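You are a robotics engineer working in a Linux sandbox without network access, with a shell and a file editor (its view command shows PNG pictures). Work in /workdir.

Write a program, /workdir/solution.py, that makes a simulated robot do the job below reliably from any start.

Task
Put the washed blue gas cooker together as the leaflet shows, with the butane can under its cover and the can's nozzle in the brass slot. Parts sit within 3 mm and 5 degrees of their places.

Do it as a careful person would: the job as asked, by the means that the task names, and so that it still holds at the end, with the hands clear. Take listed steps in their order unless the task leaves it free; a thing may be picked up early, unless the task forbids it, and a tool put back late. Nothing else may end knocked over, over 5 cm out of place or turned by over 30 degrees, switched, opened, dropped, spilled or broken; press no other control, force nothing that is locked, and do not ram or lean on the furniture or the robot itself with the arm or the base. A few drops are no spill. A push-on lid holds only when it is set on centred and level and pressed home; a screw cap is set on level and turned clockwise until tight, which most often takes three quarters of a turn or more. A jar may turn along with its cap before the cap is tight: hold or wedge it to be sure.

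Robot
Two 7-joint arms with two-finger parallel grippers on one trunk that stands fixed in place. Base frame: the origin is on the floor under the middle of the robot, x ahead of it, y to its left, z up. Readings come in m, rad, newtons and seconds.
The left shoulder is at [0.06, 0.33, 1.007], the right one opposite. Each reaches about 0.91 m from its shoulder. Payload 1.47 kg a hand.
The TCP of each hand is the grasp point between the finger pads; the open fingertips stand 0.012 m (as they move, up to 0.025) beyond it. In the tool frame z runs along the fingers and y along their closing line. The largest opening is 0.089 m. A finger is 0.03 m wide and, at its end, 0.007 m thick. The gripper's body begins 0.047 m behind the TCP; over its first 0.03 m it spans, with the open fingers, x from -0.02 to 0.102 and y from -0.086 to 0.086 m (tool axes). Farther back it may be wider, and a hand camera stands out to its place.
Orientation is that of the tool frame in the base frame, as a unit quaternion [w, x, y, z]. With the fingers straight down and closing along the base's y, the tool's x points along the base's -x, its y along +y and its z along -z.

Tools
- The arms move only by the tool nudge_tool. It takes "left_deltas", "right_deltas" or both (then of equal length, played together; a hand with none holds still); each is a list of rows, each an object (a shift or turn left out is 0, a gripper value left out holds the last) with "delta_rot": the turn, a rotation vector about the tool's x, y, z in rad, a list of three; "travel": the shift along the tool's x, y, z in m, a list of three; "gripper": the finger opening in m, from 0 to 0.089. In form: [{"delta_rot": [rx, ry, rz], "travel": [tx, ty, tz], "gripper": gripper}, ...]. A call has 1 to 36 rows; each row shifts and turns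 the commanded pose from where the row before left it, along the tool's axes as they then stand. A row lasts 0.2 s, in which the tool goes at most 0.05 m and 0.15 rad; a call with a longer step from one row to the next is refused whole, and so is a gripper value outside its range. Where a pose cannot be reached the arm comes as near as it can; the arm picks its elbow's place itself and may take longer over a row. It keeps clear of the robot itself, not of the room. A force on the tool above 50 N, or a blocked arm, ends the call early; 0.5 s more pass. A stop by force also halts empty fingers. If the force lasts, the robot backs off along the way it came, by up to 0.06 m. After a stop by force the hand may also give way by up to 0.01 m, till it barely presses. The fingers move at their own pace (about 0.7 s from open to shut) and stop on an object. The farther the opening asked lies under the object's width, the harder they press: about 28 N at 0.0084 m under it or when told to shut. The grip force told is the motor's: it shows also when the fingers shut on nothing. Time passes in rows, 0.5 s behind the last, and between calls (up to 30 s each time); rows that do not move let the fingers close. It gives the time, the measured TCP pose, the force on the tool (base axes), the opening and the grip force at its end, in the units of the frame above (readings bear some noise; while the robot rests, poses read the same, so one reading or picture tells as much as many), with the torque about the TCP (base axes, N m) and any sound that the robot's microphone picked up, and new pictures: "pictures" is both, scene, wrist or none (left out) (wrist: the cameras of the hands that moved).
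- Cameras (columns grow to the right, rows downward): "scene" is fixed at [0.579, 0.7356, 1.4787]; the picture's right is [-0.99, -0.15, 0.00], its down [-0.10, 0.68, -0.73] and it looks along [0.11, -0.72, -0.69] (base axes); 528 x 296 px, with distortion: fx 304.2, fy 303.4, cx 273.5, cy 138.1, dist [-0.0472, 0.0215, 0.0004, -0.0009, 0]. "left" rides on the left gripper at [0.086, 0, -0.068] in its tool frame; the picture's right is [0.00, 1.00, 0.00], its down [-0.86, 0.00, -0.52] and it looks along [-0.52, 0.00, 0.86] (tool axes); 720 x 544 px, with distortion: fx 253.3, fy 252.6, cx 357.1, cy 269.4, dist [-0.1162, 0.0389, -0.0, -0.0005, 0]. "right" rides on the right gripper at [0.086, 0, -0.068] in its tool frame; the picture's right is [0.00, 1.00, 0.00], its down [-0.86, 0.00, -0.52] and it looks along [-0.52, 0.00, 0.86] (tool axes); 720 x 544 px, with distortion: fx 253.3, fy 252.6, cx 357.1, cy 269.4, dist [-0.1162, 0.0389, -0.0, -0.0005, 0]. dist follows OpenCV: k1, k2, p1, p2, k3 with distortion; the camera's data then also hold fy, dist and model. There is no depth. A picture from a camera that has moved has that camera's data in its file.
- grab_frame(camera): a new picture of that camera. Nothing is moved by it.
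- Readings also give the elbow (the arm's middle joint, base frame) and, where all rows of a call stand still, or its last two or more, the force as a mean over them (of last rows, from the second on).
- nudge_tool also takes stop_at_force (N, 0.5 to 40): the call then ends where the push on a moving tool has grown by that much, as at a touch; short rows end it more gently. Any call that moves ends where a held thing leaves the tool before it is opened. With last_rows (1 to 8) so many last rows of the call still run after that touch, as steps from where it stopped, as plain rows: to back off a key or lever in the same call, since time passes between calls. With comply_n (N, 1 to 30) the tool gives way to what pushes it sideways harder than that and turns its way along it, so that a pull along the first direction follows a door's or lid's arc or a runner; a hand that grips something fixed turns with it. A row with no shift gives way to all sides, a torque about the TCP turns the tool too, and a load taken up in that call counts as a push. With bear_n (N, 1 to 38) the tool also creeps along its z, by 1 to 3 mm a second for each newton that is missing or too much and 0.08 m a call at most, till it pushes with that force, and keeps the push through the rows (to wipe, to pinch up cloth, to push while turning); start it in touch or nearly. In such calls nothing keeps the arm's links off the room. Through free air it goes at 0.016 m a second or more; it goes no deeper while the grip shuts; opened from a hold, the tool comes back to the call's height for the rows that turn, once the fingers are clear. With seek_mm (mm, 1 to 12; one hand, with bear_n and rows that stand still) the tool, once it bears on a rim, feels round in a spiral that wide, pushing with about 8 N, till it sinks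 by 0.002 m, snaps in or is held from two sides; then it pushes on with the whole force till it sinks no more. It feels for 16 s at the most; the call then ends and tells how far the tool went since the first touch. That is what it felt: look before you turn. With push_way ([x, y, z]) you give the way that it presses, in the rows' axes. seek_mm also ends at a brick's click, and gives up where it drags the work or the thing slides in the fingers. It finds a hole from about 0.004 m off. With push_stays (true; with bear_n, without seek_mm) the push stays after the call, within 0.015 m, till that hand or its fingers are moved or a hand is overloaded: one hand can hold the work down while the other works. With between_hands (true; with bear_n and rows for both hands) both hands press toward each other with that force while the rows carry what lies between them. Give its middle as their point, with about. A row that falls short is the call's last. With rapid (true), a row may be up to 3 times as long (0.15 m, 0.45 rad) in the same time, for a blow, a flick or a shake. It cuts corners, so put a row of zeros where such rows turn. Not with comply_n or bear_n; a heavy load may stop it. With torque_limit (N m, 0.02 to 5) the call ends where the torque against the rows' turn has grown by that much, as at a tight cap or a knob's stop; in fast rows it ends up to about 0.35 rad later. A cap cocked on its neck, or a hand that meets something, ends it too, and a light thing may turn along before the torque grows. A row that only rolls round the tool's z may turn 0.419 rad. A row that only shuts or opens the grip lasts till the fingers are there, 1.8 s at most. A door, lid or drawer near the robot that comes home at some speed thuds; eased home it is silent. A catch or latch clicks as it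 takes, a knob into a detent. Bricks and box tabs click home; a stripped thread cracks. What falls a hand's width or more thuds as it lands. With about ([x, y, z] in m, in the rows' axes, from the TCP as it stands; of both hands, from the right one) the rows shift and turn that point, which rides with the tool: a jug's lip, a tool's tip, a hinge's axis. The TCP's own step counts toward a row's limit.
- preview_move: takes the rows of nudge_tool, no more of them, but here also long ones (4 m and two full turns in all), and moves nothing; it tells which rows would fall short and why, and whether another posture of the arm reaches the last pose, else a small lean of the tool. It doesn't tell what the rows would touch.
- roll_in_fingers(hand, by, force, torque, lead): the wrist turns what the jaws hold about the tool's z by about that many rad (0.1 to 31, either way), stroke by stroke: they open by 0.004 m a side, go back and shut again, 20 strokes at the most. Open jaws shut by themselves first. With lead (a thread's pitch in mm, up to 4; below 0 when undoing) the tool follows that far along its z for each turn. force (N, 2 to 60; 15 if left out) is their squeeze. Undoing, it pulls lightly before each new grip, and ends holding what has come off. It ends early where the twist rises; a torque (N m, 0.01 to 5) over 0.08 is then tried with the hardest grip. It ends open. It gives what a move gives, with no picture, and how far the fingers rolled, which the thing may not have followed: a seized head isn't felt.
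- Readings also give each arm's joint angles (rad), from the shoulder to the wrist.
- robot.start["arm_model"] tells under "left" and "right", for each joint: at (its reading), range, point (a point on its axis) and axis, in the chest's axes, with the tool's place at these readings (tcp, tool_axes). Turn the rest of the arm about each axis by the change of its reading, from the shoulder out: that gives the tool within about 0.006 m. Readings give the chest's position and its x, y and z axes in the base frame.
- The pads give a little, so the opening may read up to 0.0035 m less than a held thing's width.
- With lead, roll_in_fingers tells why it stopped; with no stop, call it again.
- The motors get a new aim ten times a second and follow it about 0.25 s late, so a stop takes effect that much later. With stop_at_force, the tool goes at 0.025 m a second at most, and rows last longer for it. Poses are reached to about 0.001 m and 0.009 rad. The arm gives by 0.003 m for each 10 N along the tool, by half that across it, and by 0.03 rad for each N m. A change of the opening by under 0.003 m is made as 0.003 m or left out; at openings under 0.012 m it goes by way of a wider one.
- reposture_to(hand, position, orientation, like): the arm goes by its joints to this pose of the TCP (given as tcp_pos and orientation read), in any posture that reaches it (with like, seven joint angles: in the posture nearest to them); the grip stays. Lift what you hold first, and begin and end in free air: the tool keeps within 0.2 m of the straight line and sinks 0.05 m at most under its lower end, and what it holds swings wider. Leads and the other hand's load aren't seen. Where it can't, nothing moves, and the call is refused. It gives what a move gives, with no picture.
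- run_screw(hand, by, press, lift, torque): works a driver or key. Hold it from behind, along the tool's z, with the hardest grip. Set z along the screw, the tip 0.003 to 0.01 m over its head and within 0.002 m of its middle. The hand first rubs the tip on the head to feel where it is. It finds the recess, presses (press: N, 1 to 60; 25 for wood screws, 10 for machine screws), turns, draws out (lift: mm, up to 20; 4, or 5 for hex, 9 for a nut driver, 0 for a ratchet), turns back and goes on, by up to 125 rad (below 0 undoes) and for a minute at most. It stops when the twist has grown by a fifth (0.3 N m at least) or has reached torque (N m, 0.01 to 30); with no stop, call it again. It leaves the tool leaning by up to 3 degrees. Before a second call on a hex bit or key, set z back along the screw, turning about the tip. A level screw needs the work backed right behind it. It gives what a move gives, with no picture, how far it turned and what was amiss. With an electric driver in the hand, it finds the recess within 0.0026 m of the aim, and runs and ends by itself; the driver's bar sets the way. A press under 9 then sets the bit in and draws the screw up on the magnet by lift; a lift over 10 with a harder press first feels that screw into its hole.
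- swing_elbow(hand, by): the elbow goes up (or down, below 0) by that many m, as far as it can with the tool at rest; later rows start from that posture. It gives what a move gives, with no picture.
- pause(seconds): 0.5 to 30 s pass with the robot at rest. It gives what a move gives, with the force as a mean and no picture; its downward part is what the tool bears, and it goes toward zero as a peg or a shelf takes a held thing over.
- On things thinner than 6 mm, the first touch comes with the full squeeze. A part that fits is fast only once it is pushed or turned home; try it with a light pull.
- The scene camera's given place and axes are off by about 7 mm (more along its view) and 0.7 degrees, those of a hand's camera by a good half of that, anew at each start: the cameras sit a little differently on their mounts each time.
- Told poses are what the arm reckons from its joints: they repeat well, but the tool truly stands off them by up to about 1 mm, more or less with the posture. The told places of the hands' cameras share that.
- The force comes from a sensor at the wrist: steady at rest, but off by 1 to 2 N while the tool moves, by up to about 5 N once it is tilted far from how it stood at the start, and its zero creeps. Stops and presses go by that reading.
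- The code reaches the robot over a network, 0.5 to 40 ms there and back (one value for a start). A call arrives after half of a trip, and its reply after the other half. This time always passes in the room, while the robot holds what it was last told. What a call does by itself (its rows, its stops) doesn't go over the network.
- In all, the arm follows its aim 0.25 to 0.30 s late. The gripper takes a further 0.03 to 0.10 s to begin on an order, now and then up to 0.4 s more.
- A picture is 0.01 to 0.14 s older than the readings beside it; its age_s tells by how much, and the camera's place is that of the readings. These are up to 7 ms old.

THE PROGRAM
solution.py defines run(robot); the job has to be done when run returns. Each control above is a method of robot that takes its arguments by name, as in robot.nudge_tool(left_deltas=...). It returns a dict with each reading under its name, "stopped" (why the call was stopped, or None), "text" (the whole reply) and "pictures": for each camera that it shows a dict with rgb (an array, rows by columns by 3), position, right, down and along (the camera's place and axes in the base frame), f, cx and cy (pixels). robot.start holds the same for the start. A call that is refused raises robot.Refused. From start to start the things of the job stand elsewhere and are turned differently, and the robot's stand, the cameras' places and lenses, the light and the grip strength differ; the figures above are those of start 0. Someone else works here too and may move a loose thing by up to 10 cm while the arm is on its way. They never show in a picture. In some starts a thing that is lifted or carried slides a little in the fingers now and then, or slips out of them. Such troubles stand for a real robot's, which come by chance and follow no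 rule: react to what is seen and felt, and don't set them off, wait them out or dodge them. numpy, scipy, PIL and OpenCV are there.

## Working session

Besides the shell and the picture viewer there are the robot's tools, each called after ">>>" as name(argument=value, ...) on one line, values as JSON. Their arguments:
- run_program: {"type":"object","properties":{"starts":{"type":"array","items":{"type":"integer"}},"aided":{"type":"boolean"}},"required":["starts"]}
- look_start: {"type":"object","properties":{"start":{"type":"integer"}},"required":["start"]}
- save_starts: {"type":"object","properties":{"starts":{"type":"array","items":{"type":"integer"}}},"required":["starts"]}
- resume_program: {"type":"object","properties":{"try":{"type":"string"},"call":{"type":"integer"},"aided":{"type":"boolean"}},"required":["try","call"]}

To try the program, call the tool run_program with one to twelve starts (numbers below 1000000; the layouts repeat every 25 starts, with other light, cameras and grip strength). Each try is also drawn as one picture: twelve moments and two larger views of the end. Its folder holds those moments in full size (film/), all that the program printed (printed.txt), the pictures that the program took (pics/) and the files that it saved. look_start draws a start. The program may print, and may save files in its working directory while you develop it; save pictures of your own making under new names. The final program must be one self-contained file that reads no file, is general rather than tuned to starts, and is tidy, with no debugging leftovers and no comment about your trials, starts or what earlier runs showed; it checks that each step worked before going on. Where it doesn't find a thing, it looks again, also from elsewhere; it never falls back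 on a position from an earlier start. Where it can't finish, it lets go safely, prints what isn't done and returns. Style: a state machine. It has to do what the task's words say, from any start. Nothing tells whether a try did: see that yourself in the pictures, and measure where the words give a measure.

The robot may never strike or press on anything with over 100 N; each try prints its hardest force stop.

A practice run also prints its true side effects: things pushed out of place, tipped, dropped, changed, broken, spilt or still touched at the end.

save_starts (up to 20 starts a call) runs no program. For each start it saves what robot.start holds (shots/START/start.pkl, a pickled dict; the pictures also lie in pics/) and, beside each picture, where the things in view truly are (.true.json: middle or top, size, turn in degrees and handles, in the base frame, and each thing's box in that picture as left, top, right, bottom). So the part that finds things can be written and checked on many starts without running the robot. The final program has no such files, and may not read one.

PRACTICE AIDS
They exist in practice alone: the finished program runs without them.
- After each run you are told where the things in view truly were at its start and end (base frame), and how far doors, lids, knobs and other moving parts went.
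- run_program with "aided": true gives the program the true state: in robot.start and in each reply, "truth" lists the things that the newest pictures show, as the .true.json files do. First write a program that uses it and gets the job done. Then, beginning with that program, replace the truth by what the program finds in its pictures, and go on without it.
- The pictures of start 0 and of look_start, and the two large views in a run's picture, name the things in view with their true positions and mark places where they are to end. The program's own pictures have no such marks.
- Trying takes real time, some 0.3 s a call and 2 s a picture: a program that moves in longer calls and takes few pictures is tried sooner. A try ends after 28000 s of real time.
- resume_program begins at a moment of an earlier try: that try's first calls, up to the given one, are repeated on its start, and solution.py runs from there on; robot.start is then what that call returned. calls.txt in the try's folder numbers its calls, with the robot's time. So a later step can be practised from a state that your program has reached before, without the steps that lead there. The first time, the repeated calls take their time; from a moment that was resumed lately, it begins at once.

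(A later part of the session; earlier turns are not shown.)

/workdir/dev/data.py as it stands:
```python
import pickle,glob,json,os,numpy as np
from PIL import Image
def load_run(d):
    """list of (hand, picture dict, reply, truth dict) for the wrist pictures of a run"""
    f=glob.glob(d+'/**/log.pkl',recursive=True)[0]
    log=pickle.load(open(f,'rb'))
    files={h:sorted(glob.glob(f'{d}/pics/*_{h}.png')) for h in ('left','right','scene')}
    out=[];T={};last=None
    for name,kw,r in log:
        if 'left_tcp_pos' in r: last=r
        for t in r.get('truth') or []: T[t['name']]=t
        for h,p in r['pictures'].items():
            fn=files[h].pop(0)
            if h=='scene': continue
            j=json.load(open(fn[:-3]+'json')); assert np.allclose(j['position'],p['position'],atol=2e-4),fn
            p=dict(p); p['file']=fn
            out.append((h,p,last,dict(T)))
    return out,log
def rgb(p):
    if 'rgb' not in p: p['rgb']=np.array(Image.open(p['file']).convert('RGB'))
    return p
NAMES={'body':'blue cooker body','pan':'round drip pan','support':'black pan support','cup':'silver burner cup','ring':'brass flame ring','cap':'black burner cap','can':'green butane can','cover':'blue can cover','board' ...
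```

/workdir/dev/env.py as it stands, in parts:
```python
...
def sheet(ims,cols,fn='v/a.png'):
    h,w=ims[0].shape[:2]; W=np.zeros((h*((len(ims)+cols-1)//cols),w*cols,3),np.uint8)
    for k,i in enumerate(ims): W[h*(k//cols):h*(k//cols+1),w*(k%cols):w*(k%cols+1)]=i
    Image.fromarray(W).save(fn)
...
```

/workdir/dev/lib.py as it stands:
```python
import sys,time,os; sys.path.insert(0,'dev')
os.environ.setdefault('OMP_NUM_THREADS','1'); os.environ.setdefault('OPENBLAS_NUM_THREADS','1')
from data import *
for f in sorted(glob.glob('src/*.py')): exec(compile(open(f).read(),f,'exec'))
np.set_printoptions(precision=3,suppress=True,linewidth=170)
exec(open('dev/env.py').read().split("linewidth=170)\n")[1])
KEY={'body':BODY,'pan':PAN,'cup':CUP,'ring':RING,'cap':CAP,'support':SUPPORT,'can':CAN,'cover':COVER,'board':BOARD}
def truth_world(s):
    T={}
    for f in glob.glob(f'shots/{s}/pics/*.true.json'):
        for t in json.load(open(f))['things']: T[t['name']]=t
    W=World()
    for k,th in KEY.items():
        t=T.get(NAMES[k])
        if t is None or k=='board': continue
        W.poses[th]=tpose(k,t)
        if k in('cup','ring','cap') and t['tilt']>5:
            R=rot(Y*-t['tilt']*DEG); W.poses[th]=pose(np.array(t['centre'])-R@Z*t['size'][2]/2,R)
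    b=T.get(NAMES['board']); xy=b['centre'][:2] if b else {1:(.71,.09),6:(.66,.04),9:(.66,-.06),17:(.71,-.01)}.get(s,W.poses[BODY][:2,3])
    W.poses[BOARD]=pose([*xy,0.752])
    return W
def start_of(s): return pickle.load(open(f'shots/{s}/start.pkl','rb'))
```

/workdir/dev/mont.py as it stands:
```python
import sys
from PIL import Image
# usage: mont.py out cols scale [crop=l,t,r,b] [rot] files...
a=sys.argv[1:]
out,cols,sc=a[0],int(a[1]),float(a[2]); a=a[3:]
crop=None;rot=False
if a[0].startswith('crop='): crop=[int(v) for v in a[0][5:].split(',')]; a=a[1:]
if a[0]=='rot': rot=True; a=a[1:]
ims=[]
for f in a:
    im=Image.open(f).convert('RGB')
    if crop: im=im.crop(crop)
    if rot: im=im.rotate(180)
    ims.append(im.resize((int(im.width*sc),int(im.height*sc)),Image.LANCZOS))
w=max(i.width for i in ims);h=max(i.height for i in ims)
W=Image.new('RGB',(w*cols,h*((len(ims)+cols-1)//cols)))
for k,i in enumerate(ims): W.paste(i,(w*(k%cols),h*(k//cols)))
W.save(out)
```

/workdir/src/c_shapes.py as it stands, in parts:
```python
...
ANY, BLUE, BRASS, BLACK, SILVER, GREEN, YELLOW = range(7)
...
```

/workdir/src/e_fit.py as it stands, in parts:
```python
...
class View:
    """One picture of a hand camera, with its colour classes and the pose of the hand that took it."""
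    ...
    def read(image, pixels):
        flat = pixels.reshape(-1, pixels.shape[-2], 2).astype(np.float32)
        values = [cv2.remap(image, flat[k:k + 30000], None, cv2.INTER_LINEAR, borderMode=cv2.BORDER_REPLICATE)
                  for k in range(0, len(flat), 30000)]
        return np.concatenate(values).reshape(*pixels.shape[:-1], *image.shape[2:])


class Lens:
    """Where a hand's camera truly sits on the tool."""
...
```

>>> run_program(starts=[25,26,27,28,29,30,31,32,33,34,35,36], aided=true)

```text
start 25: the program ran to its end; ended at 34 s after 15 calls; force stops 0; side effects: none; picture: runs/010_start25/film.png
truly, at the start (base frame, m): blue cooker body middle [0.69, -0.009, 0.793], turned -91.0 degrees; round drip pan middle [0.779, 0.223, 0.76], turned -91.0 degrees; black pan support middle [0.763, -0.246, 0.78], turned -91.0 degrees; silver burner cup middle [0.53, 0.054, 0.76], turned 78.0 degrees; brass flame ring middle [0.729, 0.388, 0.76], turned 160.0 degrees; black burner cap middle [0.644, 0.36, 0.759], turned 81.0 degrees; green butane can middle [0.631, -0.209, 0.82], turned 39.0 degrees; blue can cover middle [0.633, -0.368, 0.794], turned 84.0 degrees; yellow prep board middle [0.699, -0.01, 0.746], turned -91.0 degrees
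truly, at the end (base frame, m): blue cooker body middle [0.69, -0.009, 0.793], turned -91.0 degrees; round drip pan middle [0.779, 0.223, 0.76], turned -91.0 degrees; black pan support middle [0.763, -0.246, 0.78], turned -91.0 degrees; silver burner cup middle [0.53, 0.054, 0.76], turned 78.0 degrees; brass flame ring middle [0.729, 0.388, 0.76], turned 160.0 degrees; black burner cap middle [0.644, 0.36, 0.759], turned 81.0 degrees; green butane can middle [0.631, -0.209, 0.82], turned 39.0 degrees; blue can cover middle [0.633, -0.368, 0.794], turned 84.0 degrees
right [ 0.33 -0.47  1.1 ] [0.] True [-0.46 -0.58 -0.01  2.18 -0.    1.54 -0.97] [-0.0002 -0.0001 -0.0003]
left [0.556 0.349 0.994] [0.] True [ 0.02 -0.11 -0.04  2.16 -0.06  0.83  0.19] [ 0.0003  0.0005 -0.    ]
left [0.598 0.058 0.999] [0.] True [ 0.43  0.32  0.    1.58  0.12  1.1  -0.66] [ 0.0002  0.0011 -0.0003]
left [0.565 0.094 0.987] [0.] True [ 0.61  0.24 -0.04  1.73 -0.36  1.15  1.58] [-0.0004 -0.0003  0.    ]
left [0.33 0.47 1.1 ] [0.] True [-0.47 -0.58 -0.01  2.19 -0.    1.53 -0.98] [-0.0003  0.0001 -0.0006]
right [ 0.556 -0.349  0.994] [0.] True [-0.06 -0.11  0.04  2.16 -0.05  0.83  0.18] [ 0.0001  0.0002 -0.0001]
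right [ 0.598 -0.058  0.999] [0.] True [ 0.44  0.32 -0.    1.57  0.12  1.1  -0.66] [-0.0003  0.0007 -0.0002]
right [ 0.565 -0.094  0.987] [0.] True [ 0.58  0.24 -0.01  1.73 -0.38  1.16  1.59] [-0.0004  0.0002 -0.0001]
right [ 0.33 -0.47  1.1 ] [0.] True [-0.46 -0.58 -0.01  2.19 -0.01  1.53 -0.97] [ 0.      0.0005 -0.0007]

start 26: the program ran to its end; ended at 33 s after 15 calls; force stops 0; side effects: none; picture: runs/010_start26/film.png
truly, at the start (base frame, m): blue cooker body middle [0.739, 0.117, 0.793], turned 2.0 degrees; round drip pan middle [0.785, 0.325, 0.76], turned -90.0 degrees; black pan support middle [0.754, -0.119, 0.78], turned -81.0 degrees; silver burner cup middle [0.53, 0.398, 0.761], turned -80.0 degrees; brass flame ring middle [0.71, 0.511, 0.76], turned 140.0 degrees; black burner cap middle [0.594, 0.546, 0.75], turned 154.0 degrees; green butane can middle [0.584, -0.117, 0.82], turned 101.0 degrees; blue can cover middle [0.721, -0.316, 0.794], turned 162.0 degrees; yellow prep board middle [0.71, 0.09, 0.746], turned -90.0 degrees
truly, at the end (base frame, m): blue cooker body middle [0.739, 0.117, 0.793], turned 2.0 degrees; round drip pan middle [0.785, 0.325, 0.76], turned -90.0 degrees; black pan support middle [0.754, -0.119, 0.78], turned -81.0 degrees; silver burner cup middle [0.53, 0.398, 0.761], turned -80.0 degrees; brass flame ring middle [0.71, 0.511, 0.76], turned 140.0 degrees; black burner cap middle [0.594, 0.546, 0.75], turned 154.0 degrees; green butane can middle [0.584, -0.117, 0.82], turned 101.0 degrees; blue can cover middle [0.721, -0.316, 0.794], turned 162.0 degrees
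right [ 0.33 -0.47  1.1 ] [0.] True [-0.46 -0.58 -0.01  2.19 -0.01  1.54 -0.97] [-0.0007 -0.0001 -0.0002]
left [0.556 0.349 0.994] [0.] True [ 0.04 -0.11 -0.06  2.16 -0.06  0.83  0.18] [-0.0002  0.0002 -0.0003]
left [0.598 0.058 0.999] [0.] True [ 0.43  0.32  0.    1.58  0.11  1.1  -0.65] [-0.0003  0.0003 -0.0004]
left [0.565 0.094 0.987] [0.] True [ 0.59  0.24 -0.02  1.73 -0.38  1.16  1.59] [0.0002 0.0004 0.    ]
left [0.33 0.47 1.1 ] [0.] True [-0.46 -0.58 -0.01  2.19 -0.01  1.54 -0.96] [ 0.0002 -0.0003 -0.0002]
right [ 0.556 -0.349  0.994] [0.] True [-0.04 -0.11  0.01  2.16 -0.05  0.83  0.18] [ 0.0001  0.0004 -0.0002]
right [ 0.598 -0.058  0.999] [0.] True [ 0.42  0.33  0.02  1.57  0.11  1.1  -0.65] [ 0.0002  0.0003 -0.0001]
right [ 0.565 -0.094  0.987] [0.] True [ 0.59  0.24 -0.02  1.73 -0.37  1.16  1.59] [0.0002 0.0001 0.0002]
right [ 0.33 -0.47  1.1 ] [0.] True [-0.47 -0.58 -0.01  2.18 -0.    1.54 -0.97] [ 0.0003 -0.0001  0.0001]

start 27: the program ran to its end; ended at 32 s after 15 calls; force stops 0; side effects: none; picture: runs/010_start27/film.png
truly, at the start (base frame, m): blue cooker body middle [0.552, -0.058, 0.793], turned -6.0 degrees; round drip pan middle [0.662, 0.179, 0.76], turned -77.0 degrees; black pan support middle [0.68, -0.295, 0.78], turned -90.0 degrees; silver burner cup middle [0.451, 0.155, 0.764], turned -57.0 degrees; brass flame ring middle [0.603, 0.335, 0.76], turned -176.0 degrees; black burner cap middle [0.513, 0.245, 0.759], turned -57.0 degrees; green butane can middle [0.507, -0.305, 0.82], turned 13.0 degrees; blue can cover middle [0.603, -0.465, 0.794], turned 3.0 degrees; yellow prep board middle [0.61, -0.06, 0.746], turned -90.0 degrees
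truly, at the end (base frame, m): blue cooker body middle [0.552, -0.058, 0.793], turned -6.0 degrees; round drip pan middle [0.662, 0.179, 0.76], turned -77.0 degrees; black pan support middle [0.68, -0.295, 0.78], turned -90.0 degrees; silver burner cup middle [0.451, 0.155, 0.764], turned -57.0 degrees; brass flame ring middle [0.603, 0.335, 0.76], turned -176.0 degrees; black burner cap middle [0.513, 0.245, 0.759], turned -57.0 degrees; green butane can middle [0.507, -0.305, 0.82], turned 13.0 degrees; blue can cover middle [0.603, -0.465, 0.794], turned 3.0 degrees
right [ 0.33 -0.47  1.1 ] [0.] True [-0.47 -0.58 -0.01  2.18 -0.01  1.54 -0.97] [-0.0001 -0.0003  0.0002]
left [0.556 0.349 0.994] [0.] True [ 0.03 -0.11 -0.05  2.17 -0.06  0.83  0.19] [-0.0001  0.0004 -0.0006]
left [0.598 0.058 0.999] [0.] True [ 0.44  0.33  0.    1.57  0.11  1.11 -0.66] [ 0.     -0.0005  0.0003]
left [0.565 0.094 0.987] [0.] True [ 0.63  0.24 -0.07  1.72 -0.36  1.15  1.58] [ 0.0001 -0.      0.0001]
left [0.33 0.47 1.1 ] [0.] True [-0.47 -0.58 -0.01  2.19 -0.01  1.53 -0.97] [ 0.0001 -0.0002 -0.0003]
right [ 0.556 -0.349  0.994] [0.] True [-0.03 -0.11  0.01  2.16 -0.05  0.83  0.18] [0.0003 0.0005 0.0001]
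right [ 0.598 -0.058  0.999] [0.] True [ 0.44  0.33 -0.01  1.57  0.11  1.11 -0.66] [-0.0007  0.0007  0.0001]
right [ 0.565 -0.094  0.987] [0.] True [ 0.58  0.24 -0.02  1.73 -0.37  1.16  1.59] [0.0002 0.0004 0.0003]
right [ 0.33 -0.47  1.1 ] [0.] True [-0.47 -0.58 -0.01  2.18  0.    1.54 -0.98] [-0.0002 -0.0001  0.0004]

start 28: the program ran to its end; ended at 33 s after 15 calls; force stops 0; side effects: none; picture: runs/010_start28/film.png
truly, at the start (base frame, m): blue cooker body middle [0.593, -0.021, 0.793], turned -91.0 degrees; round drip pan middle [0.68, 0.213, 0.76], turned -91.0 degrees; black pan support middle [0.67, -0.257, 0.78], turned -91.0 degrees; silver burner cup middle [0.449, 0.167, 0.764], turned 79.0 degrees; brass flame ring middle [0.533, 0.317, 0.76], turned 89.0 degrees; black burner cap middle [0.524, 0.431, 0.754], turned -127.0 degrees; green butane can middle [0.452, -0.246, 0.82], turned 77.0 degrees; blue can cover middle [0.578, -0.391, 0.794], turned -91.0 degrees; yellow prep board middle [0.602, -0.021, 0.746], turned -91.0 degrees
truly, at the end (base frame, m): blue cooker body middle [0.593, -0.021, 0.793], turned -91.0 degrees; round drip pan middle [0.68, 0.213, 0.76], turned -91.0 degrees; black pan support middle [0.67, -0.257, 0.78], turned -91.0 degrees; silver burner cup middle [0.449, 0.167, 0.764], turned 79.0 degrees; brass flame ring middle [0.533, 0.317, 0.76], turned 89.0 degrees; black burner cap middle [0.524, 0.431, 0.754], turned -127.0 degrees; green butane can middle [0.452, -0.246, 0.82], turned 77.0 degrees; blue can cover middle [0.578, -0.391, 0.794], turned -91.0 degrees
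right [ 0.33 -0.47  1.1 ] [0.] True [-0.47 -0.58 -0.    2.18 -0.    1.54 -0.98] [ 0.     -0.0002  0.0002]
left [0.556 0.349 0.994] [0.] True [ 0.07 -0.11 -0.09  2.16 -0.07  0.83  0.19] [0.0003 0.0002 0.0005]
left [0.598 0.058 0.999] [0.] True [ 0.43  0.33  0.01  1.57  0.11  1.1  -0.66] [ 0.0004 -0.0006 -0.0001]
left [0.565 0.094 0.987] [0.] True [ 0.57  0.24 -0.    1.73 -0.38  1.15  1.59] [0.0002 0.0004 0.    ]
left [0.33 0.47 1.1 ] [0.] True [-0.47 -0.58 -0.01  2.19 -0.    1.53 -0.98] [-0.0005  0.0005 -0.0001]
right [ 0.556 -0.349  0.994] [0.] True [-0.05 -0.11  0.03  2.16 -0.05  0.83  0.18] [ 0.0004  0.0003 -0.0002]
right [ 0.598 -0.058  0.999] [0.] True [ 0.43  0.32 -0.    1.58  0.11  1.1  -0.66] [ 0.0002 -0.0018 -0.0005]
right [ 0.565 -0.094  0.987] [0.] True [ 0.56  0.24  0.    1.72 -0.38  1.16  1.59] [ 0.      0.0001 -0.0007]
right [ 0.33 -0.47  1.1 ] [0.] True [-0.47 -0.58 -0.01  2.19 -0.    1.54 -0.98] [-0.0003  0.0002  0.    ]

start 29: the program ran to its end; ended at 34 s after 15 calls; force stops 0; side effects: none; picture: runs/010_start29/film.png
truly, at the start (base frame, m): blue cooker body middle [0.679, 0.008, 0.793], turned 88.0 degrees; round drip pan middle [0.785, 0.225, 0.76], turned -90.0 degrees; black pan support middle [0.78, -0.245, 0.78], turned -90.0 degrees; silver burner cup middle [0.553, 0.358, 0.764], turned -176.0 degrees; brass flame ring middle [0.661, 0.264, 0.76], turned -87.0 degrees; black burner cap middle [0.653, 0.383, 0.759], turned 30.0 degrees; green butane can middle [0.665, -0.187, 0.82], turned 12.0 degrees; blue can cover middle [0.69, -0.42, 0.794], turned 150.0 degrees
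truly, at the end (base frame, m): blue cooker body middle [0.679, 0.008, 0.793], turned 88.0 degrees; round drip pan middle [0.785, 0.225, 0.76], turned -90.0 degrees; black pan support middle [0.78, -0.245, 0.78], turned -90.0 degrees; silver burner cup middle [0.553, 0.358, 0.764], turned -176.0 degrees; brass flame ring middle [0.661, 0.264, 0.76], turned -87.0 degrees; black burner cap middle [0.653, 0.383, 0.759], turned 30.0 degrees; green butane can middle [0.665, -0.187, 0.82], turned 12.0 degrees; blue can cover middle [0.69, -0.42, 0.794], turned 150.0 degrees
right [ 0.33 -0.47  1.1 ] [0.] True [-0.46 -0.58 -0.01  2.18 -0.    1.54 -0.97] [ 0.      0.0005 -0.0003]
left [0.556 0.349 0.994] [0.] True [-0.1  -0.11  0.08  2.17 -0.04  0.83  0.18] [ 0.0001 -0.0005 -0.0002]
left [0.598 0.058 0.999] [0.] True [ 0.43  0.32  0.    1.57  0.11  1.1  -0.65] [-0.0001 -0.0001 -0.0001]
left [0.565 0.094 0.987] [0.] True [ 0.63  0.24 -0.07  1.73 -0.36  1.15  1.58] [-0.0003  0.0003  0.0001]
left [0.33 0.47 1.1 ] [0.] True [-0.46 -0.58 -0.01  2.18 -0.01  1.54 -0.97] [0.0003 0.0001 0.0005]
right [ 0.556 -0.349  0.994] [0.] True [-0.04 -0.11  0.01  2.16 -0.05  0.83  0.18] [ 0.      0.0001 -0.0005]
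right [ 0.598 -0.058  0.999] [0.] True [ 0.43  0.32  0.01  1.57  0.11  1.1  -0.65] [-0.0006  0.0014  0.0002]
right [ 0.565 -0.094  0.987] [0.] True [ 0.63  0.23 -0.07  1.73 -0.36  1.15  1.58] [-0.0003  0.0001  0.0009]
right [ 0.33 -0.47  1.1 ] [0.] True [-0.47 -0.58 -0.01  2.18 -0.    1.54 -0.98] [ 0.     -0.0001  0.0003]

start 30: the program ran to its end; ended at 32 s after 15 calls; force stops 0; side effects: none; picture: runs/010_start30/film.png
truly, at the start (base frame, m): blue cooker body middle [0.651, -0.11, 0.793], turned -90.0 degrees; round drip pan middle [0.735, 0.125, 0.76], turned -90.0 degrees; black pan support middle [0.742, -0.343, 0.78], turned 81.0 degrees; silver burner cup middle [0.503, -0.081, 0.764], turned 83.0 degrees; brass flame ring middle [0.538, 0.154, 0.76], turned -102.0 degrees; black burner cap middle [0.719, 0.27, 0.759], turned -65.0 degrees; green butane can middle [0.503, -0.165, 0.82], turned -9.0 degrees; blue can cover middle [0.567, -0.46, 0.794], turned -142.0 degrees; yellow prep board middle [0.66, -0.11, 0.746], turned -90.0 degrees
truly, at the end (base frame, m): blue cooker body middle [0.651, -0.11, 0.793], turned -90.0 degrees; round drip pan middle [0.735, 0.125, 0.76], turned -90.0 degrees; black pan support middle [0.742, -0.343, 0.78], turned 81.0 degrees; silver burner cup middle [0.503, -0.081, 0.764], turned 83.0 degrees; brass flame ring middle [0.538, 0.154, 0.76], turned -102.0 degrees; black burner cap middle [0.719, 0.27, 0.759], turned -65.0 degrees; green butane can middle [0.503, -0.165, 0.82], turned -9.0 degrees; blue can cover middle [0.567, -0.46, 0.794], turned -142.0 degrees
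right [ 0.33 -0.47  1.1 ] [0.] True [-0.47 -0.58 -0.    2.18 -0.    1.54 -0.97] [0.     0.0003 0.0001]
left [0.556 0.349 0.994] [0.] True [ 0.06 -0.11 -0.08  2.16 -0.06  0.83  0.18] [-0.0001  0.0004 -0.0002]
left [0.598 0.058 0.999] [0.] True [ 0.43  0.32  0.01  1.57  0.11  1.1  -0.66] [ 0.0001 -0.0004 -0.0003]
left [0.565 0.094 0.987] [0.] True [ 0.6   0.24 -0.04  1.73 -0.37  1.15  1.58] [ 0.0002 -0.0002  0.0003]
left [0.33 0.47 1.1 ] [0.] True [-0.47 -0.58 -0.01  2.18 -0.    1.54 -0.97] [ 0.0001 -0.0001  0.0003]
right [ 0.556 -0.349  0.994] [0.] True [-0.05 -0.11  0.02  2.16 -0.04  0.83  0.18] [0.0003 0.     0.0001]
right [ 0.598 -0.058  0.999] [0.] True [ 0.43  0.32  0.01  1.57  0.11  1.1  -0.65] [0.0002 0.0007 0.0003]
right [ 0.565 -0.094  0.987] [0.] True [ 0.62  0.24 -0.06  1.73 -0.36  1.15  1.57] [ 0.0001 -0.0004  0.0003]
right [ 0.33 -0.47  1.1 ] [0.] True [-0.46 -0.58 -0.01  2.19 -0.01  1.54 -0.97] [-0.0004  0.0006  0.0006]

start 31: the program ran to its end; ended at 33 s after 15 calls; force stops 0; side effects: none; picture: runs/010_start31/film.png
truly, at the start (base frame, m): blue cooker body middle [0.675, 0.03, 0.793], turned 1.0 degrees; round drip pan middle [0.768, 0.287, 0.76], turned -91.0 degrees; black pan support middle [0.754, -0.183, 0.78], turned -91.0 degrees; silver burner cup middle [0.555, 0.247, 0.764], turned 84.0 degrees; brass flame ring middle [0.653, 0.348, 0.76], turned 75.0 degrees; black burner cap middle [0.607, 0.44, 0.759], turned -16.0 degrees; green butane can middle [0.579, -0.175, 0.82], turned 146.0 degrees; blue can cover middle [0.758, -0.352, 0.794], turned -109.0 degrees; yellow prep board middle [0.688, 0.053, 0.746], turned -91.0 degrees
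truly, at the end (base frame, m): blue cooker body middle [0.675, 0.03, 0.793], turned 1.0 degrees; round drip pan middle [0.768, 0.287, 0.76], turned -91.0 degrees; black pan support middle [0.754, -0.183, 0.78], turned -91.0 degrees; silver burner cup middle [0.555, 0.247, 0.764], turned 84.0 degrees; brass flame ring middle [0.653, 0.348, 0.76], turned 75.0 degrees; black burner cap middle [0.607, 0.44, 0.759], turned -16.0 degrees; green butane can middle [0.579, -0.175, 0.82], turned 146.0 degrees; blue can cover middle [0.758, -0.352, 0.794], turned -109.0 degrees
right [ 0.33 -0.47  1.1 ] [0.] True [-0.47 -0.58 -0.01  2.19 -0.    1.54 -0.98] [-0.0006 -0.0008 -0.0005]
left [0.556 0.349 0.994] [0.] True [ 0.05 -0.11 -0.07  2.16 -0.06  0.83  0.19] [-0.0003  0.0004  0.0004]
left [0.598 0.058 0.999] [0.] True [ 0.43  0.32 -0.    1.57  0.12  1.11 -0.66] [0.     0.0009 0.0006]
left [0.565 0.094 0.987] [0.] True [ 0.6   0.24 -0.04  1.72 -0.37  1.16  1.58] [ 0.     -0.     -0.0003]
left [0.33 0.47 1.1 ] [0.] True [-0.47 -0.58 -0.01  2.19 -0.    1.53 -0.97] [-0.0002  0.      0.0001]
right [ 0.556 -0.349  0.994] [0.] True [-0.06 -0.11  0.03  2.17 -0.05  0.83  0.18] [0.0003 0.0001 0.0004]
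right [ 0.598 -0.058  0.999] [0.] True [ 0.44  0.32  0.    1.57  0.11  1.1  -0.65] [ 0.0001  0.0011 -0.0001]
right [ 0.565 -0.094  0.987] [0.] True [ 0.58  0.23 -0.02  1.73 -0.38  1.15  1.59] [ 0.0001 -0.0004  0.0004]
right [ 0.33 -0.47  1.1 ] [0.] True [-0.47 -0.58 -0.    2.18 -0.    1.54 -0.98] [-0.0002 -0.0001  0.0004]

start 32: the program ran to its end; ended at 32 s after 15 calls; force stops 0; side effects: none; picture: runs/010_start32/film.png
truly, at the start (base frame, m): blue cooker body middle [0.601, -0.01, 0.793], turned -90.0 degrees; round drip pan middle [0.652, 0.22, 0.76], turned 104.0 degrees; black pan support middle [0.68, -0.245, 0.78], turned -90.0 degrees; silver burner cup middle [0.429, 0.157, 0.761], turned -102.0 degrees; brass flame ring middle [0.623, 0.392, 0.76], turned 106.0 degrees; black burner cap middle [0.537, 0.421, 0.759], turned 117.0 degrees; green butane can middle [0.531, -0.227, 0.82], turned -41.0 degrees; blue can cover middle [0.501, -0.394, 0.794], turned 92.0 degrees; yellow prep board middle [0.61, -0.01, 0.746], turned -90.0 degrees
truly, at the end (base frame, m): blue cooker body middle [0.601, -0.01, 0.793], turned -90.0 degrees; round drip pan middle [0.652, 0.22, 0.76], turned 104.0 degrees; black pan support middle [0.68, -0.245, 0.78], turned -90.0 degrees; silver burner cup middle [0.429, 0.157, 0.761], turned -102.0 degrees; brass flame ring middle [0.623, 0.392, 0.76], turned 106.0 degrees; black burner cap middle [0.537, 0.421, 0.759], turned 117.0 degrees; green butane can middle [0.531, -0.227, 0.82], turned -41.0 degrees; blue can cover middle [0.501, -0.394, 0.794], turned 92.0 degrees
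right [ 0.33 -0.47  1.1 ] [0.] True [-0.47 -0.58 -0.01  2.18 -0.01  1.54 -0.97] [ 0.0003  0.0004 -0.0001]
left [0.556 0.349 0.994] [0.] True [ 0.1  -0.11 -0.12  2.16 -0.08  0.83  0.2 ] [ 0.0003 -0.0003 -0.0004]
left [0.598 0.058 0.999] [0.] True [ 0.43  0.33  0.    1.57  0.11  1.11 -0.66] [ 0.0001 -0.0005  0.0002]
left [0.565 0.094 0.987] [0.] True [ 0.59  0.24 -0.02  1.72 -0.37  1.16  1.58] [ 0.0002 -0.      0.0001]
left [0.33 0.47 1.1 ] [0.] True [-0.47 -0.58 -0.01  2.18 -0.    1.54 -0.97] [-0.0001 -0.0001  0.0003]
right [ 0.556 -0.349  0.994] [0.] True [-0.06 -0.11  0.03  2.16 -0.04  0.83  0.18] [ 0.0002 -0.0002 -0.0006]
right [ 0.598 -0.058  0.999] [0.] True [ 0.42  0.32  0.01  1.57  0.11  1.1  -0.66] [0.0001 0.0008 0.0003]
right [ 0.565 -0.094  0.987] [0.] True [ 0.6   0.24 -0.04  1.72 -0.37  1.16  1.58] [ 0.      0.0005 -0.0002]
right [ 0.33 -0.47  1.1 ] [0.] True [-0.47 -0.58 -0.01  2.19 -0.    1.53 -0.98] [-0.0002 -0.0003  0.0004]

start 33: the program ran to its end; ended at 33 s after 15 calls; force stops 0; side effects: none; picture: runs/010_start33/film.png
truly, at the start (base frame, m): blue cooker body middle [0.651, -0.06, 0.793], turned -90.0 degrees; round drip pan middle [0.735, 0.175, 0.76], turned -90.0 degrees; black pan support middle [0.73, -0.295, 0.78], turned -90.0 degrees; silver burner cup middle [0.575, 0.12, 0.764], turned -90.0 degrees; brass flame ring middle [0.55, 0.218, 0.76], turned 143.0 degrees; black burner cap middle [0.548, 0.333, 0.759], turned -62.0 degrees; green butane can middle [0.566, -0.24, 0.82], turned -172.0 degrees; blue can cover middle [0.716, -0.463, 0.794], turned -113.0 degrees; yellow prep board middle [0.66, -0.06, 0.746], turned -90.0 degrees
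truly, at the end (base frame, m): blue cooker body middle [0.651, -0.06, 0.793], turned -90.0 degrees; round drip pan middle [0.735, 0.175, 0.76], turned -90.0 degrees; black pan support middle [0.73, -0.295, 0.78], turned -90.0 degrees; silver burner cup middle [0.575, 0.12, 0.764], turned -90.0 degrees; brass flame ring middle [0.55, 0.218, 0.76], turned 143.0 degrees; black burner cap middle [0.548, 0.333, 0.759], turned -62.0 degrees; green butane can middle [0.566, -0.24, 0.82], turned -172.0 degrees; blue can cover middle [0.716, -0.463, 0.794], turned -113.0 degrees
right [ 0.33 -0.47  1.1 ] [0.] True [-0.46 -0.58 -0.01  2.18 -0.    1.54 -0.97] [0.0001 0.0004 0.0004]
left [0.556 0.349 0.994] [0.] True [ 0.07 -0.11 -0.09  2.17 -0.07  0.83  0.19] [-0.0001  0.0001 -0.0003]
left [0.598 0.058 0.999] [0.] True [ 0.42  0.32  0.01  1.57  0.11  1.1  -0.65] [0.0002 0.0007 0.0001]
left [0.565 0.094 0.987] [0.] True [ 0.61  0.24 -0.05  1.72 -0.36  1.16  1.58] [ 0.0004  0.0004 -0.0005]
left [0.33 0.47 1.1 ] [0.] True [-0.47 -0.58 -0.    2.18 -0.    1.54 -0.98] [-0.0003 -0.0004 -0.0002]
right [ 0.556 -0.349  0.994] [0.] True [-0.05 -0.11  0.03  2.16 -0.04  0.83  0.18] [ 0.0001  0.0006 -0.0004]
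right [ 0.598 -0.058  0.999] [0.] True [ 0.43  0.32  0.    1.57  0.12  1.1  -0.66] [-0.0002  0.0007  0.0004]
right [ 0.565 -0.094  0.987] [0.] True [ 0.6   0.24 -0.04  1.72 -0.37  1.16  1.58] [0.0001 0.0004 0.0001]
right [ 0.33 -0.47  1.1 ] [0.] True [-0.47 -0.58 -0.01  2.18 -0.    1.54 -0.97] [0.     0.0004 0.0004]

start 34: the program ran to its end; ended at 33 s after 15 calls; force stops 0; side effects: none; picture: runs/010_start34/film.png
truly, at the start (base frame, m): blue cooker body middle [0.629, -0.068, 0.793], turned 22.0 degrees; round drip pan middle [0.735, 0.175, 0.76], turned -90.0 degrees; black pan support middle [0.73, -0.295, 0.78], turned -90.0 degrees; silver burner cup middle [0.53, 0.206, 0.764], turned -166.0 degrees; brass flame ring middle [0.53, 0.395, 0.755], turned 150.0 degrees; black burner cap middle [0.643, 0.313, 0.759], turned -4.0 degrees; green butane can middle [0.522, -0.268, 0.82], turned -78.0 degrees; blue can cover middle [0.686, -0.468, 0.794], turned 75.0 degrees
truly, at the end (base frame, m): blue cooker body middle [0.629, -0.068, 0.793], turned 22.0 degrees; round drip pan middle [0.735, 0.175, 0.76], turned -90.0 degrees; black pan support middle [0.73, -0.295, 0.78], turned -90.0 degrees; silver burner cup middle [0.53, 0.206, 0.764], turned -166.0 degrees; brass flame ring middle [0.53, 0.395, 0.755], turned 150.0 degrees; black burner cap middle [0.643, 0.313, 0.759], turned -4.0 degrees; green butane can middle [0.522, -0.268, 0.82], turned -78.0 degrees; blue can cover middle [0.686, -0.468, 0.794], turned 75.0 degrees
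right [ 0.33 -0.47  1.1 ] [0.] True [-0.47 -0.58 -0.01  2.18  0.    1.54 -0.98] [-0.0004 -0.0001  0.    ]
left [0.556 0.349 0.994] [0.] True [-0.02 -0.11 -0.01  2.16 -0.05  0.83  0.17] [0.0004 0.0004 0.0001]
left [0.598 0.058 0.999] [0.] True [ 0.43  0.32  0.    1.57  0.11  1.1  -0.66] [ 0.0003  0.0013 -0.0002]
left [0.565 0.094 0.987] [0.] True [ 0.61  0.24 -0.05  1.73 -0.37  1.15  1.58] [0.0003 0.0003 0.    ]
left [0.33 0.47 1.1 ] [0.] True [-0.46 -0.58 -0.01  2.18 -0.    1.54 -0.98] [-0.0002  0.0001  0.0006]
right [ 0.556 -0.349  0.994] [0.] True [-0.03 -0.11  0.01  2.16 -0.05  0.83  0.19] [0.     0.0006 0.0001]
right [ 0.598 -0.058  0.999] [0.] True [ 0.43  0.33  0.    1.57  0.1   1.11 -0.65] [ 0.0004  0.0006 -0.0002]
right [ 0.565 -0.094  0.987] [0.] True [ 0.59  0.23 -0.03  1.73 -0.38  1.15  1.59] [-0.0006  0.      0.0003]
right [ 0.33 -0.47  1.1 ] [0.] True [-0.46 -0.58 -0.01  2.18 -0.    1.54 -0.98] [-0.0004 -0.0003  0.0007]

start 35: the program ran to its end; ended at 32 s after 15 calls; force stops 0; side effects: none; picture: runs/010_start35/film.png
truly, at the start (base frame, m): blue cooker body middle [0.647, 0.004, 0.793], turned -91.0 degrees; round drip pan middle [0.734, 0.238, 0.76], turned -91.0 degrees; black pan support middle [0.722, -0.232, 0.78], turned -91.0 degrees; silver burner cup middle [0.491, 0.378, 0.76], turned 169.0 degrees; brass flame ring middle [0.541, 0.286, 0.76], turned 37.0 degrees; black burner cap middle [0.607, 0.431, 0.759], turned 34.0 degrees; green butane can middle [0.527, -0.201, 0.82], turned -55.0 degrees; blue can cover middle [0.673, -0.404, 0.794], turned 147.0 degrees
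truly, at the end (base frame, m): blue cooker body middle [0.647, 0.004, 0.793], turned -91.0 degrees; round drip pan middle [0.734, 0.238, 0.76], turned -91.0 degrees; black pan support middle [0.722, -0.232, 0.78], turned -91.0 degrees; silver burner cup middle [0.491, 0.378, 0.76], turned 169.0 degrees; brass flame ring middle [0.541, 0.286, 0.76], turned 37.0 degrees; black burner cap middle [0.607, 0.431, 0.759], turned 34.0 degrees; green butane can middle [0.527, -0.201, 0.82], turned -55.0 degrees; blue can cover middle [0.673, -0.404, 0.794], turned 147.0 degrees
right [ 0.33 -0.47  1.1 ] [0.] True [-0.47 -0.58 -0.01  2.18 -0.    1.54 -0.97] [ 0.0002 -0.0001  0.0002]
left [0.556 0.349 0.994] [0.] True [ 0.04 -0.11 -0.06  2.17 -0.06  0.82  0.18] [ 0.0004  0.0002 -0.0003]
left [0.598 0.058 0.999] [0.] True [ 0.43  0.32  0.01  1.58  0.11  1.1  -0.66] [ 0.     -0.001   0.0005]
left [0.565 0.094 0.987] [0.] True [ 0.61  0.24 -0.05  1.73 -0.37  1.15  1.58] [-0.0002  0.0001 -0.0001]
left [0.33 0.47 1.1 ] [0.] True [-0.47 -0.58 -0.01  2.18 -0.    1.54 -0.97] [0.0003 0.     0.0006]
right [ 0.556 -0.349  0.994] [0.] True [-0.03 -0.11  0.01  2.16 -0.05  0.84  0.18] [-0.0003  0.      0.0003]
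right [ 0.598 -0.058  0.999] [0.] True [ 0.43  0.33  0.    1.57  0.11  1.11 -0.65] [ 0.0001  0.0004 -0.0005]
right [ 0.565 -0.094  0.987] [0.] True [ 0.61  0.24 -0.04  1.73 -0.37  1.15  1.58] [ 0.     -0.0003 -0.0001]
right [ 0.33 -0.47  1.1 ] [0.] True [-0.47 -0.58 -0.    2.18 -0.    1.54 -0.97] [-0.0001  0.0003 -0.0001]

start 36: the program ran to its end; ended at 32 s after 15 calls; force stops 0; side effects: none; picture: runs/010_start36/film.png
truly, at the start (base frame, m): blue cooker body middle [0.645, -0.056, 0.793], turned -91.0 degrees; round drip pan middle [0.733, 0.178, 0.76], turned -91.0 degrees; black pan support middle [0.721, -0.292, 0.78], turned -91.0 degrees; silver burner cup middle [0.506, 0.207, 0.764], turned 138.0 degrees; brass flame ring middle [0.566, 0.362, 0.76], turned -14.0 degrees; black burner cap middle [0.672, 0.312, 0.759], turned -7.0 degrees; green butane can middle [0.496, -0.268, 0.82], turned 92.0 degrees; blue can cover middle [0.535, -0.403, 0.794], turned 128.0 degrees
truly, at the end (base frame, m): blue cooker body middle [0.645, -0.056, 0.793], turned -91.0 degrees; round drip pan middle [0.733, 0.178, 0.76], turned -91.0 degrees; black pan support middle [0.721, -0.292, 0.78], turned -91.0 degrees; silver burner cup middle [0.506, 0.207, 0.764], turned 138.0 degrees; brass flame ring middle [0.566, 0.362, 0.76], turned -14.0 degrees; black burner cap middle [0.672, 0.312, 0.759], turned -7.0 degrees; green butane can middle [0.496, -0.268, 0.82], turned 92.0 degrees; blue can cover middle [0.535, -0.403, 0.794], turned 128.0 degrees
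right [ 0.33 -0.47  1.1 ] [0.] True [-0.47 -0.58 -0.01  2.19 -0.    1.54 -0.97] [-0.0003 -0.0001 -0.0004]
left [0.556 0.349 0.994] [0.] True [ 0.07 -0.11 -0.1   2.16 -0.06  0.83  0.19] [ 0.0001  0.0005 -0.0002]
left [0.598 0.058 0.999] [0.] True [ 0.43  0.32  0.    1.58  0.11  1.1  -0.66] [ 0.0001 -0.0008  0.0002]
left [0.565 0.094 0.987] [0.] True [ 0.57  0.24  0.    1.72 -0.38  1.16  1.59] [ 0.0001 -0.0001 -0.0003]
left [0.33 0.47 1.1 ] [0.] True [-0.46 -0.58 -0.01  2.19 -0.    1.53 -0.98] [ 0.0002  0.0001 -0.0003]
right [ 0.556 -0.349  0.994] [0.] True [-0.07 -0.11  0.04  2.16 -0.05  0.83  0.18] [ 0.0003  0.0005 -0.0001]
right [ 0.598 -0.058  0.999] [0.] True [ 0.44  0.32 -0.    1.57  0.11  1.1  -0.66] [-0.0003  0.0008  0.0004]
right [ 0.565 -0.094  0.987] [0.] True [ 0.61  0.24 -0.05  1.72 -0.37  1.16  1.58] [ 0.0001 -0.0004  0.    ]
right [ 0.33 -0.47  1.1 ] [0.] True [-0.47 -0.58 -0.01  2.18 -0.01  1.54 -0.97] [-0.0001 -0.0003  0.0001]
```

```bash
cd /workdir && python3 dev/mont.py v/a.png 3 0.85 $(ls runs/010_start26/pics/0*_left.png | tail -3) $(ls runs/010_start26/pics/0*_right.png | tail -3) && python3 - <<'E'
exec(open('dev/lib.py').read())
ims=[]
for s in range(25,37):
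    pics,log=load_run(f'runs/010_start{s}'); h,p,r,t=pics[2+(s%2)*3]
    v=View(rgb(p),0.0889,Lens()); c=v.classes
    lab=np.zeros((*c.shape[1:],3))
    for k,col in ((SILVER,(150,150,150)),(YELLOW,(255,255,0)),(BLUE,(0,0,255)),(BRASS,(255,100,0)),(GREEN,(0,255,0)),(BLACK,(90,0,90))): lab=lab*(1-c[k][...,None])+c[k][...,None]*col
    ims+=[cv2.resize(i[40:400],None,fx=.66,fy=.66,interpolation=cv2.INTER_AREA) for i in (p['rgb'],lab.astype(np.uint8))]
sheet(ims,4,'v/b.png')
E
```

```text
(no output)
```

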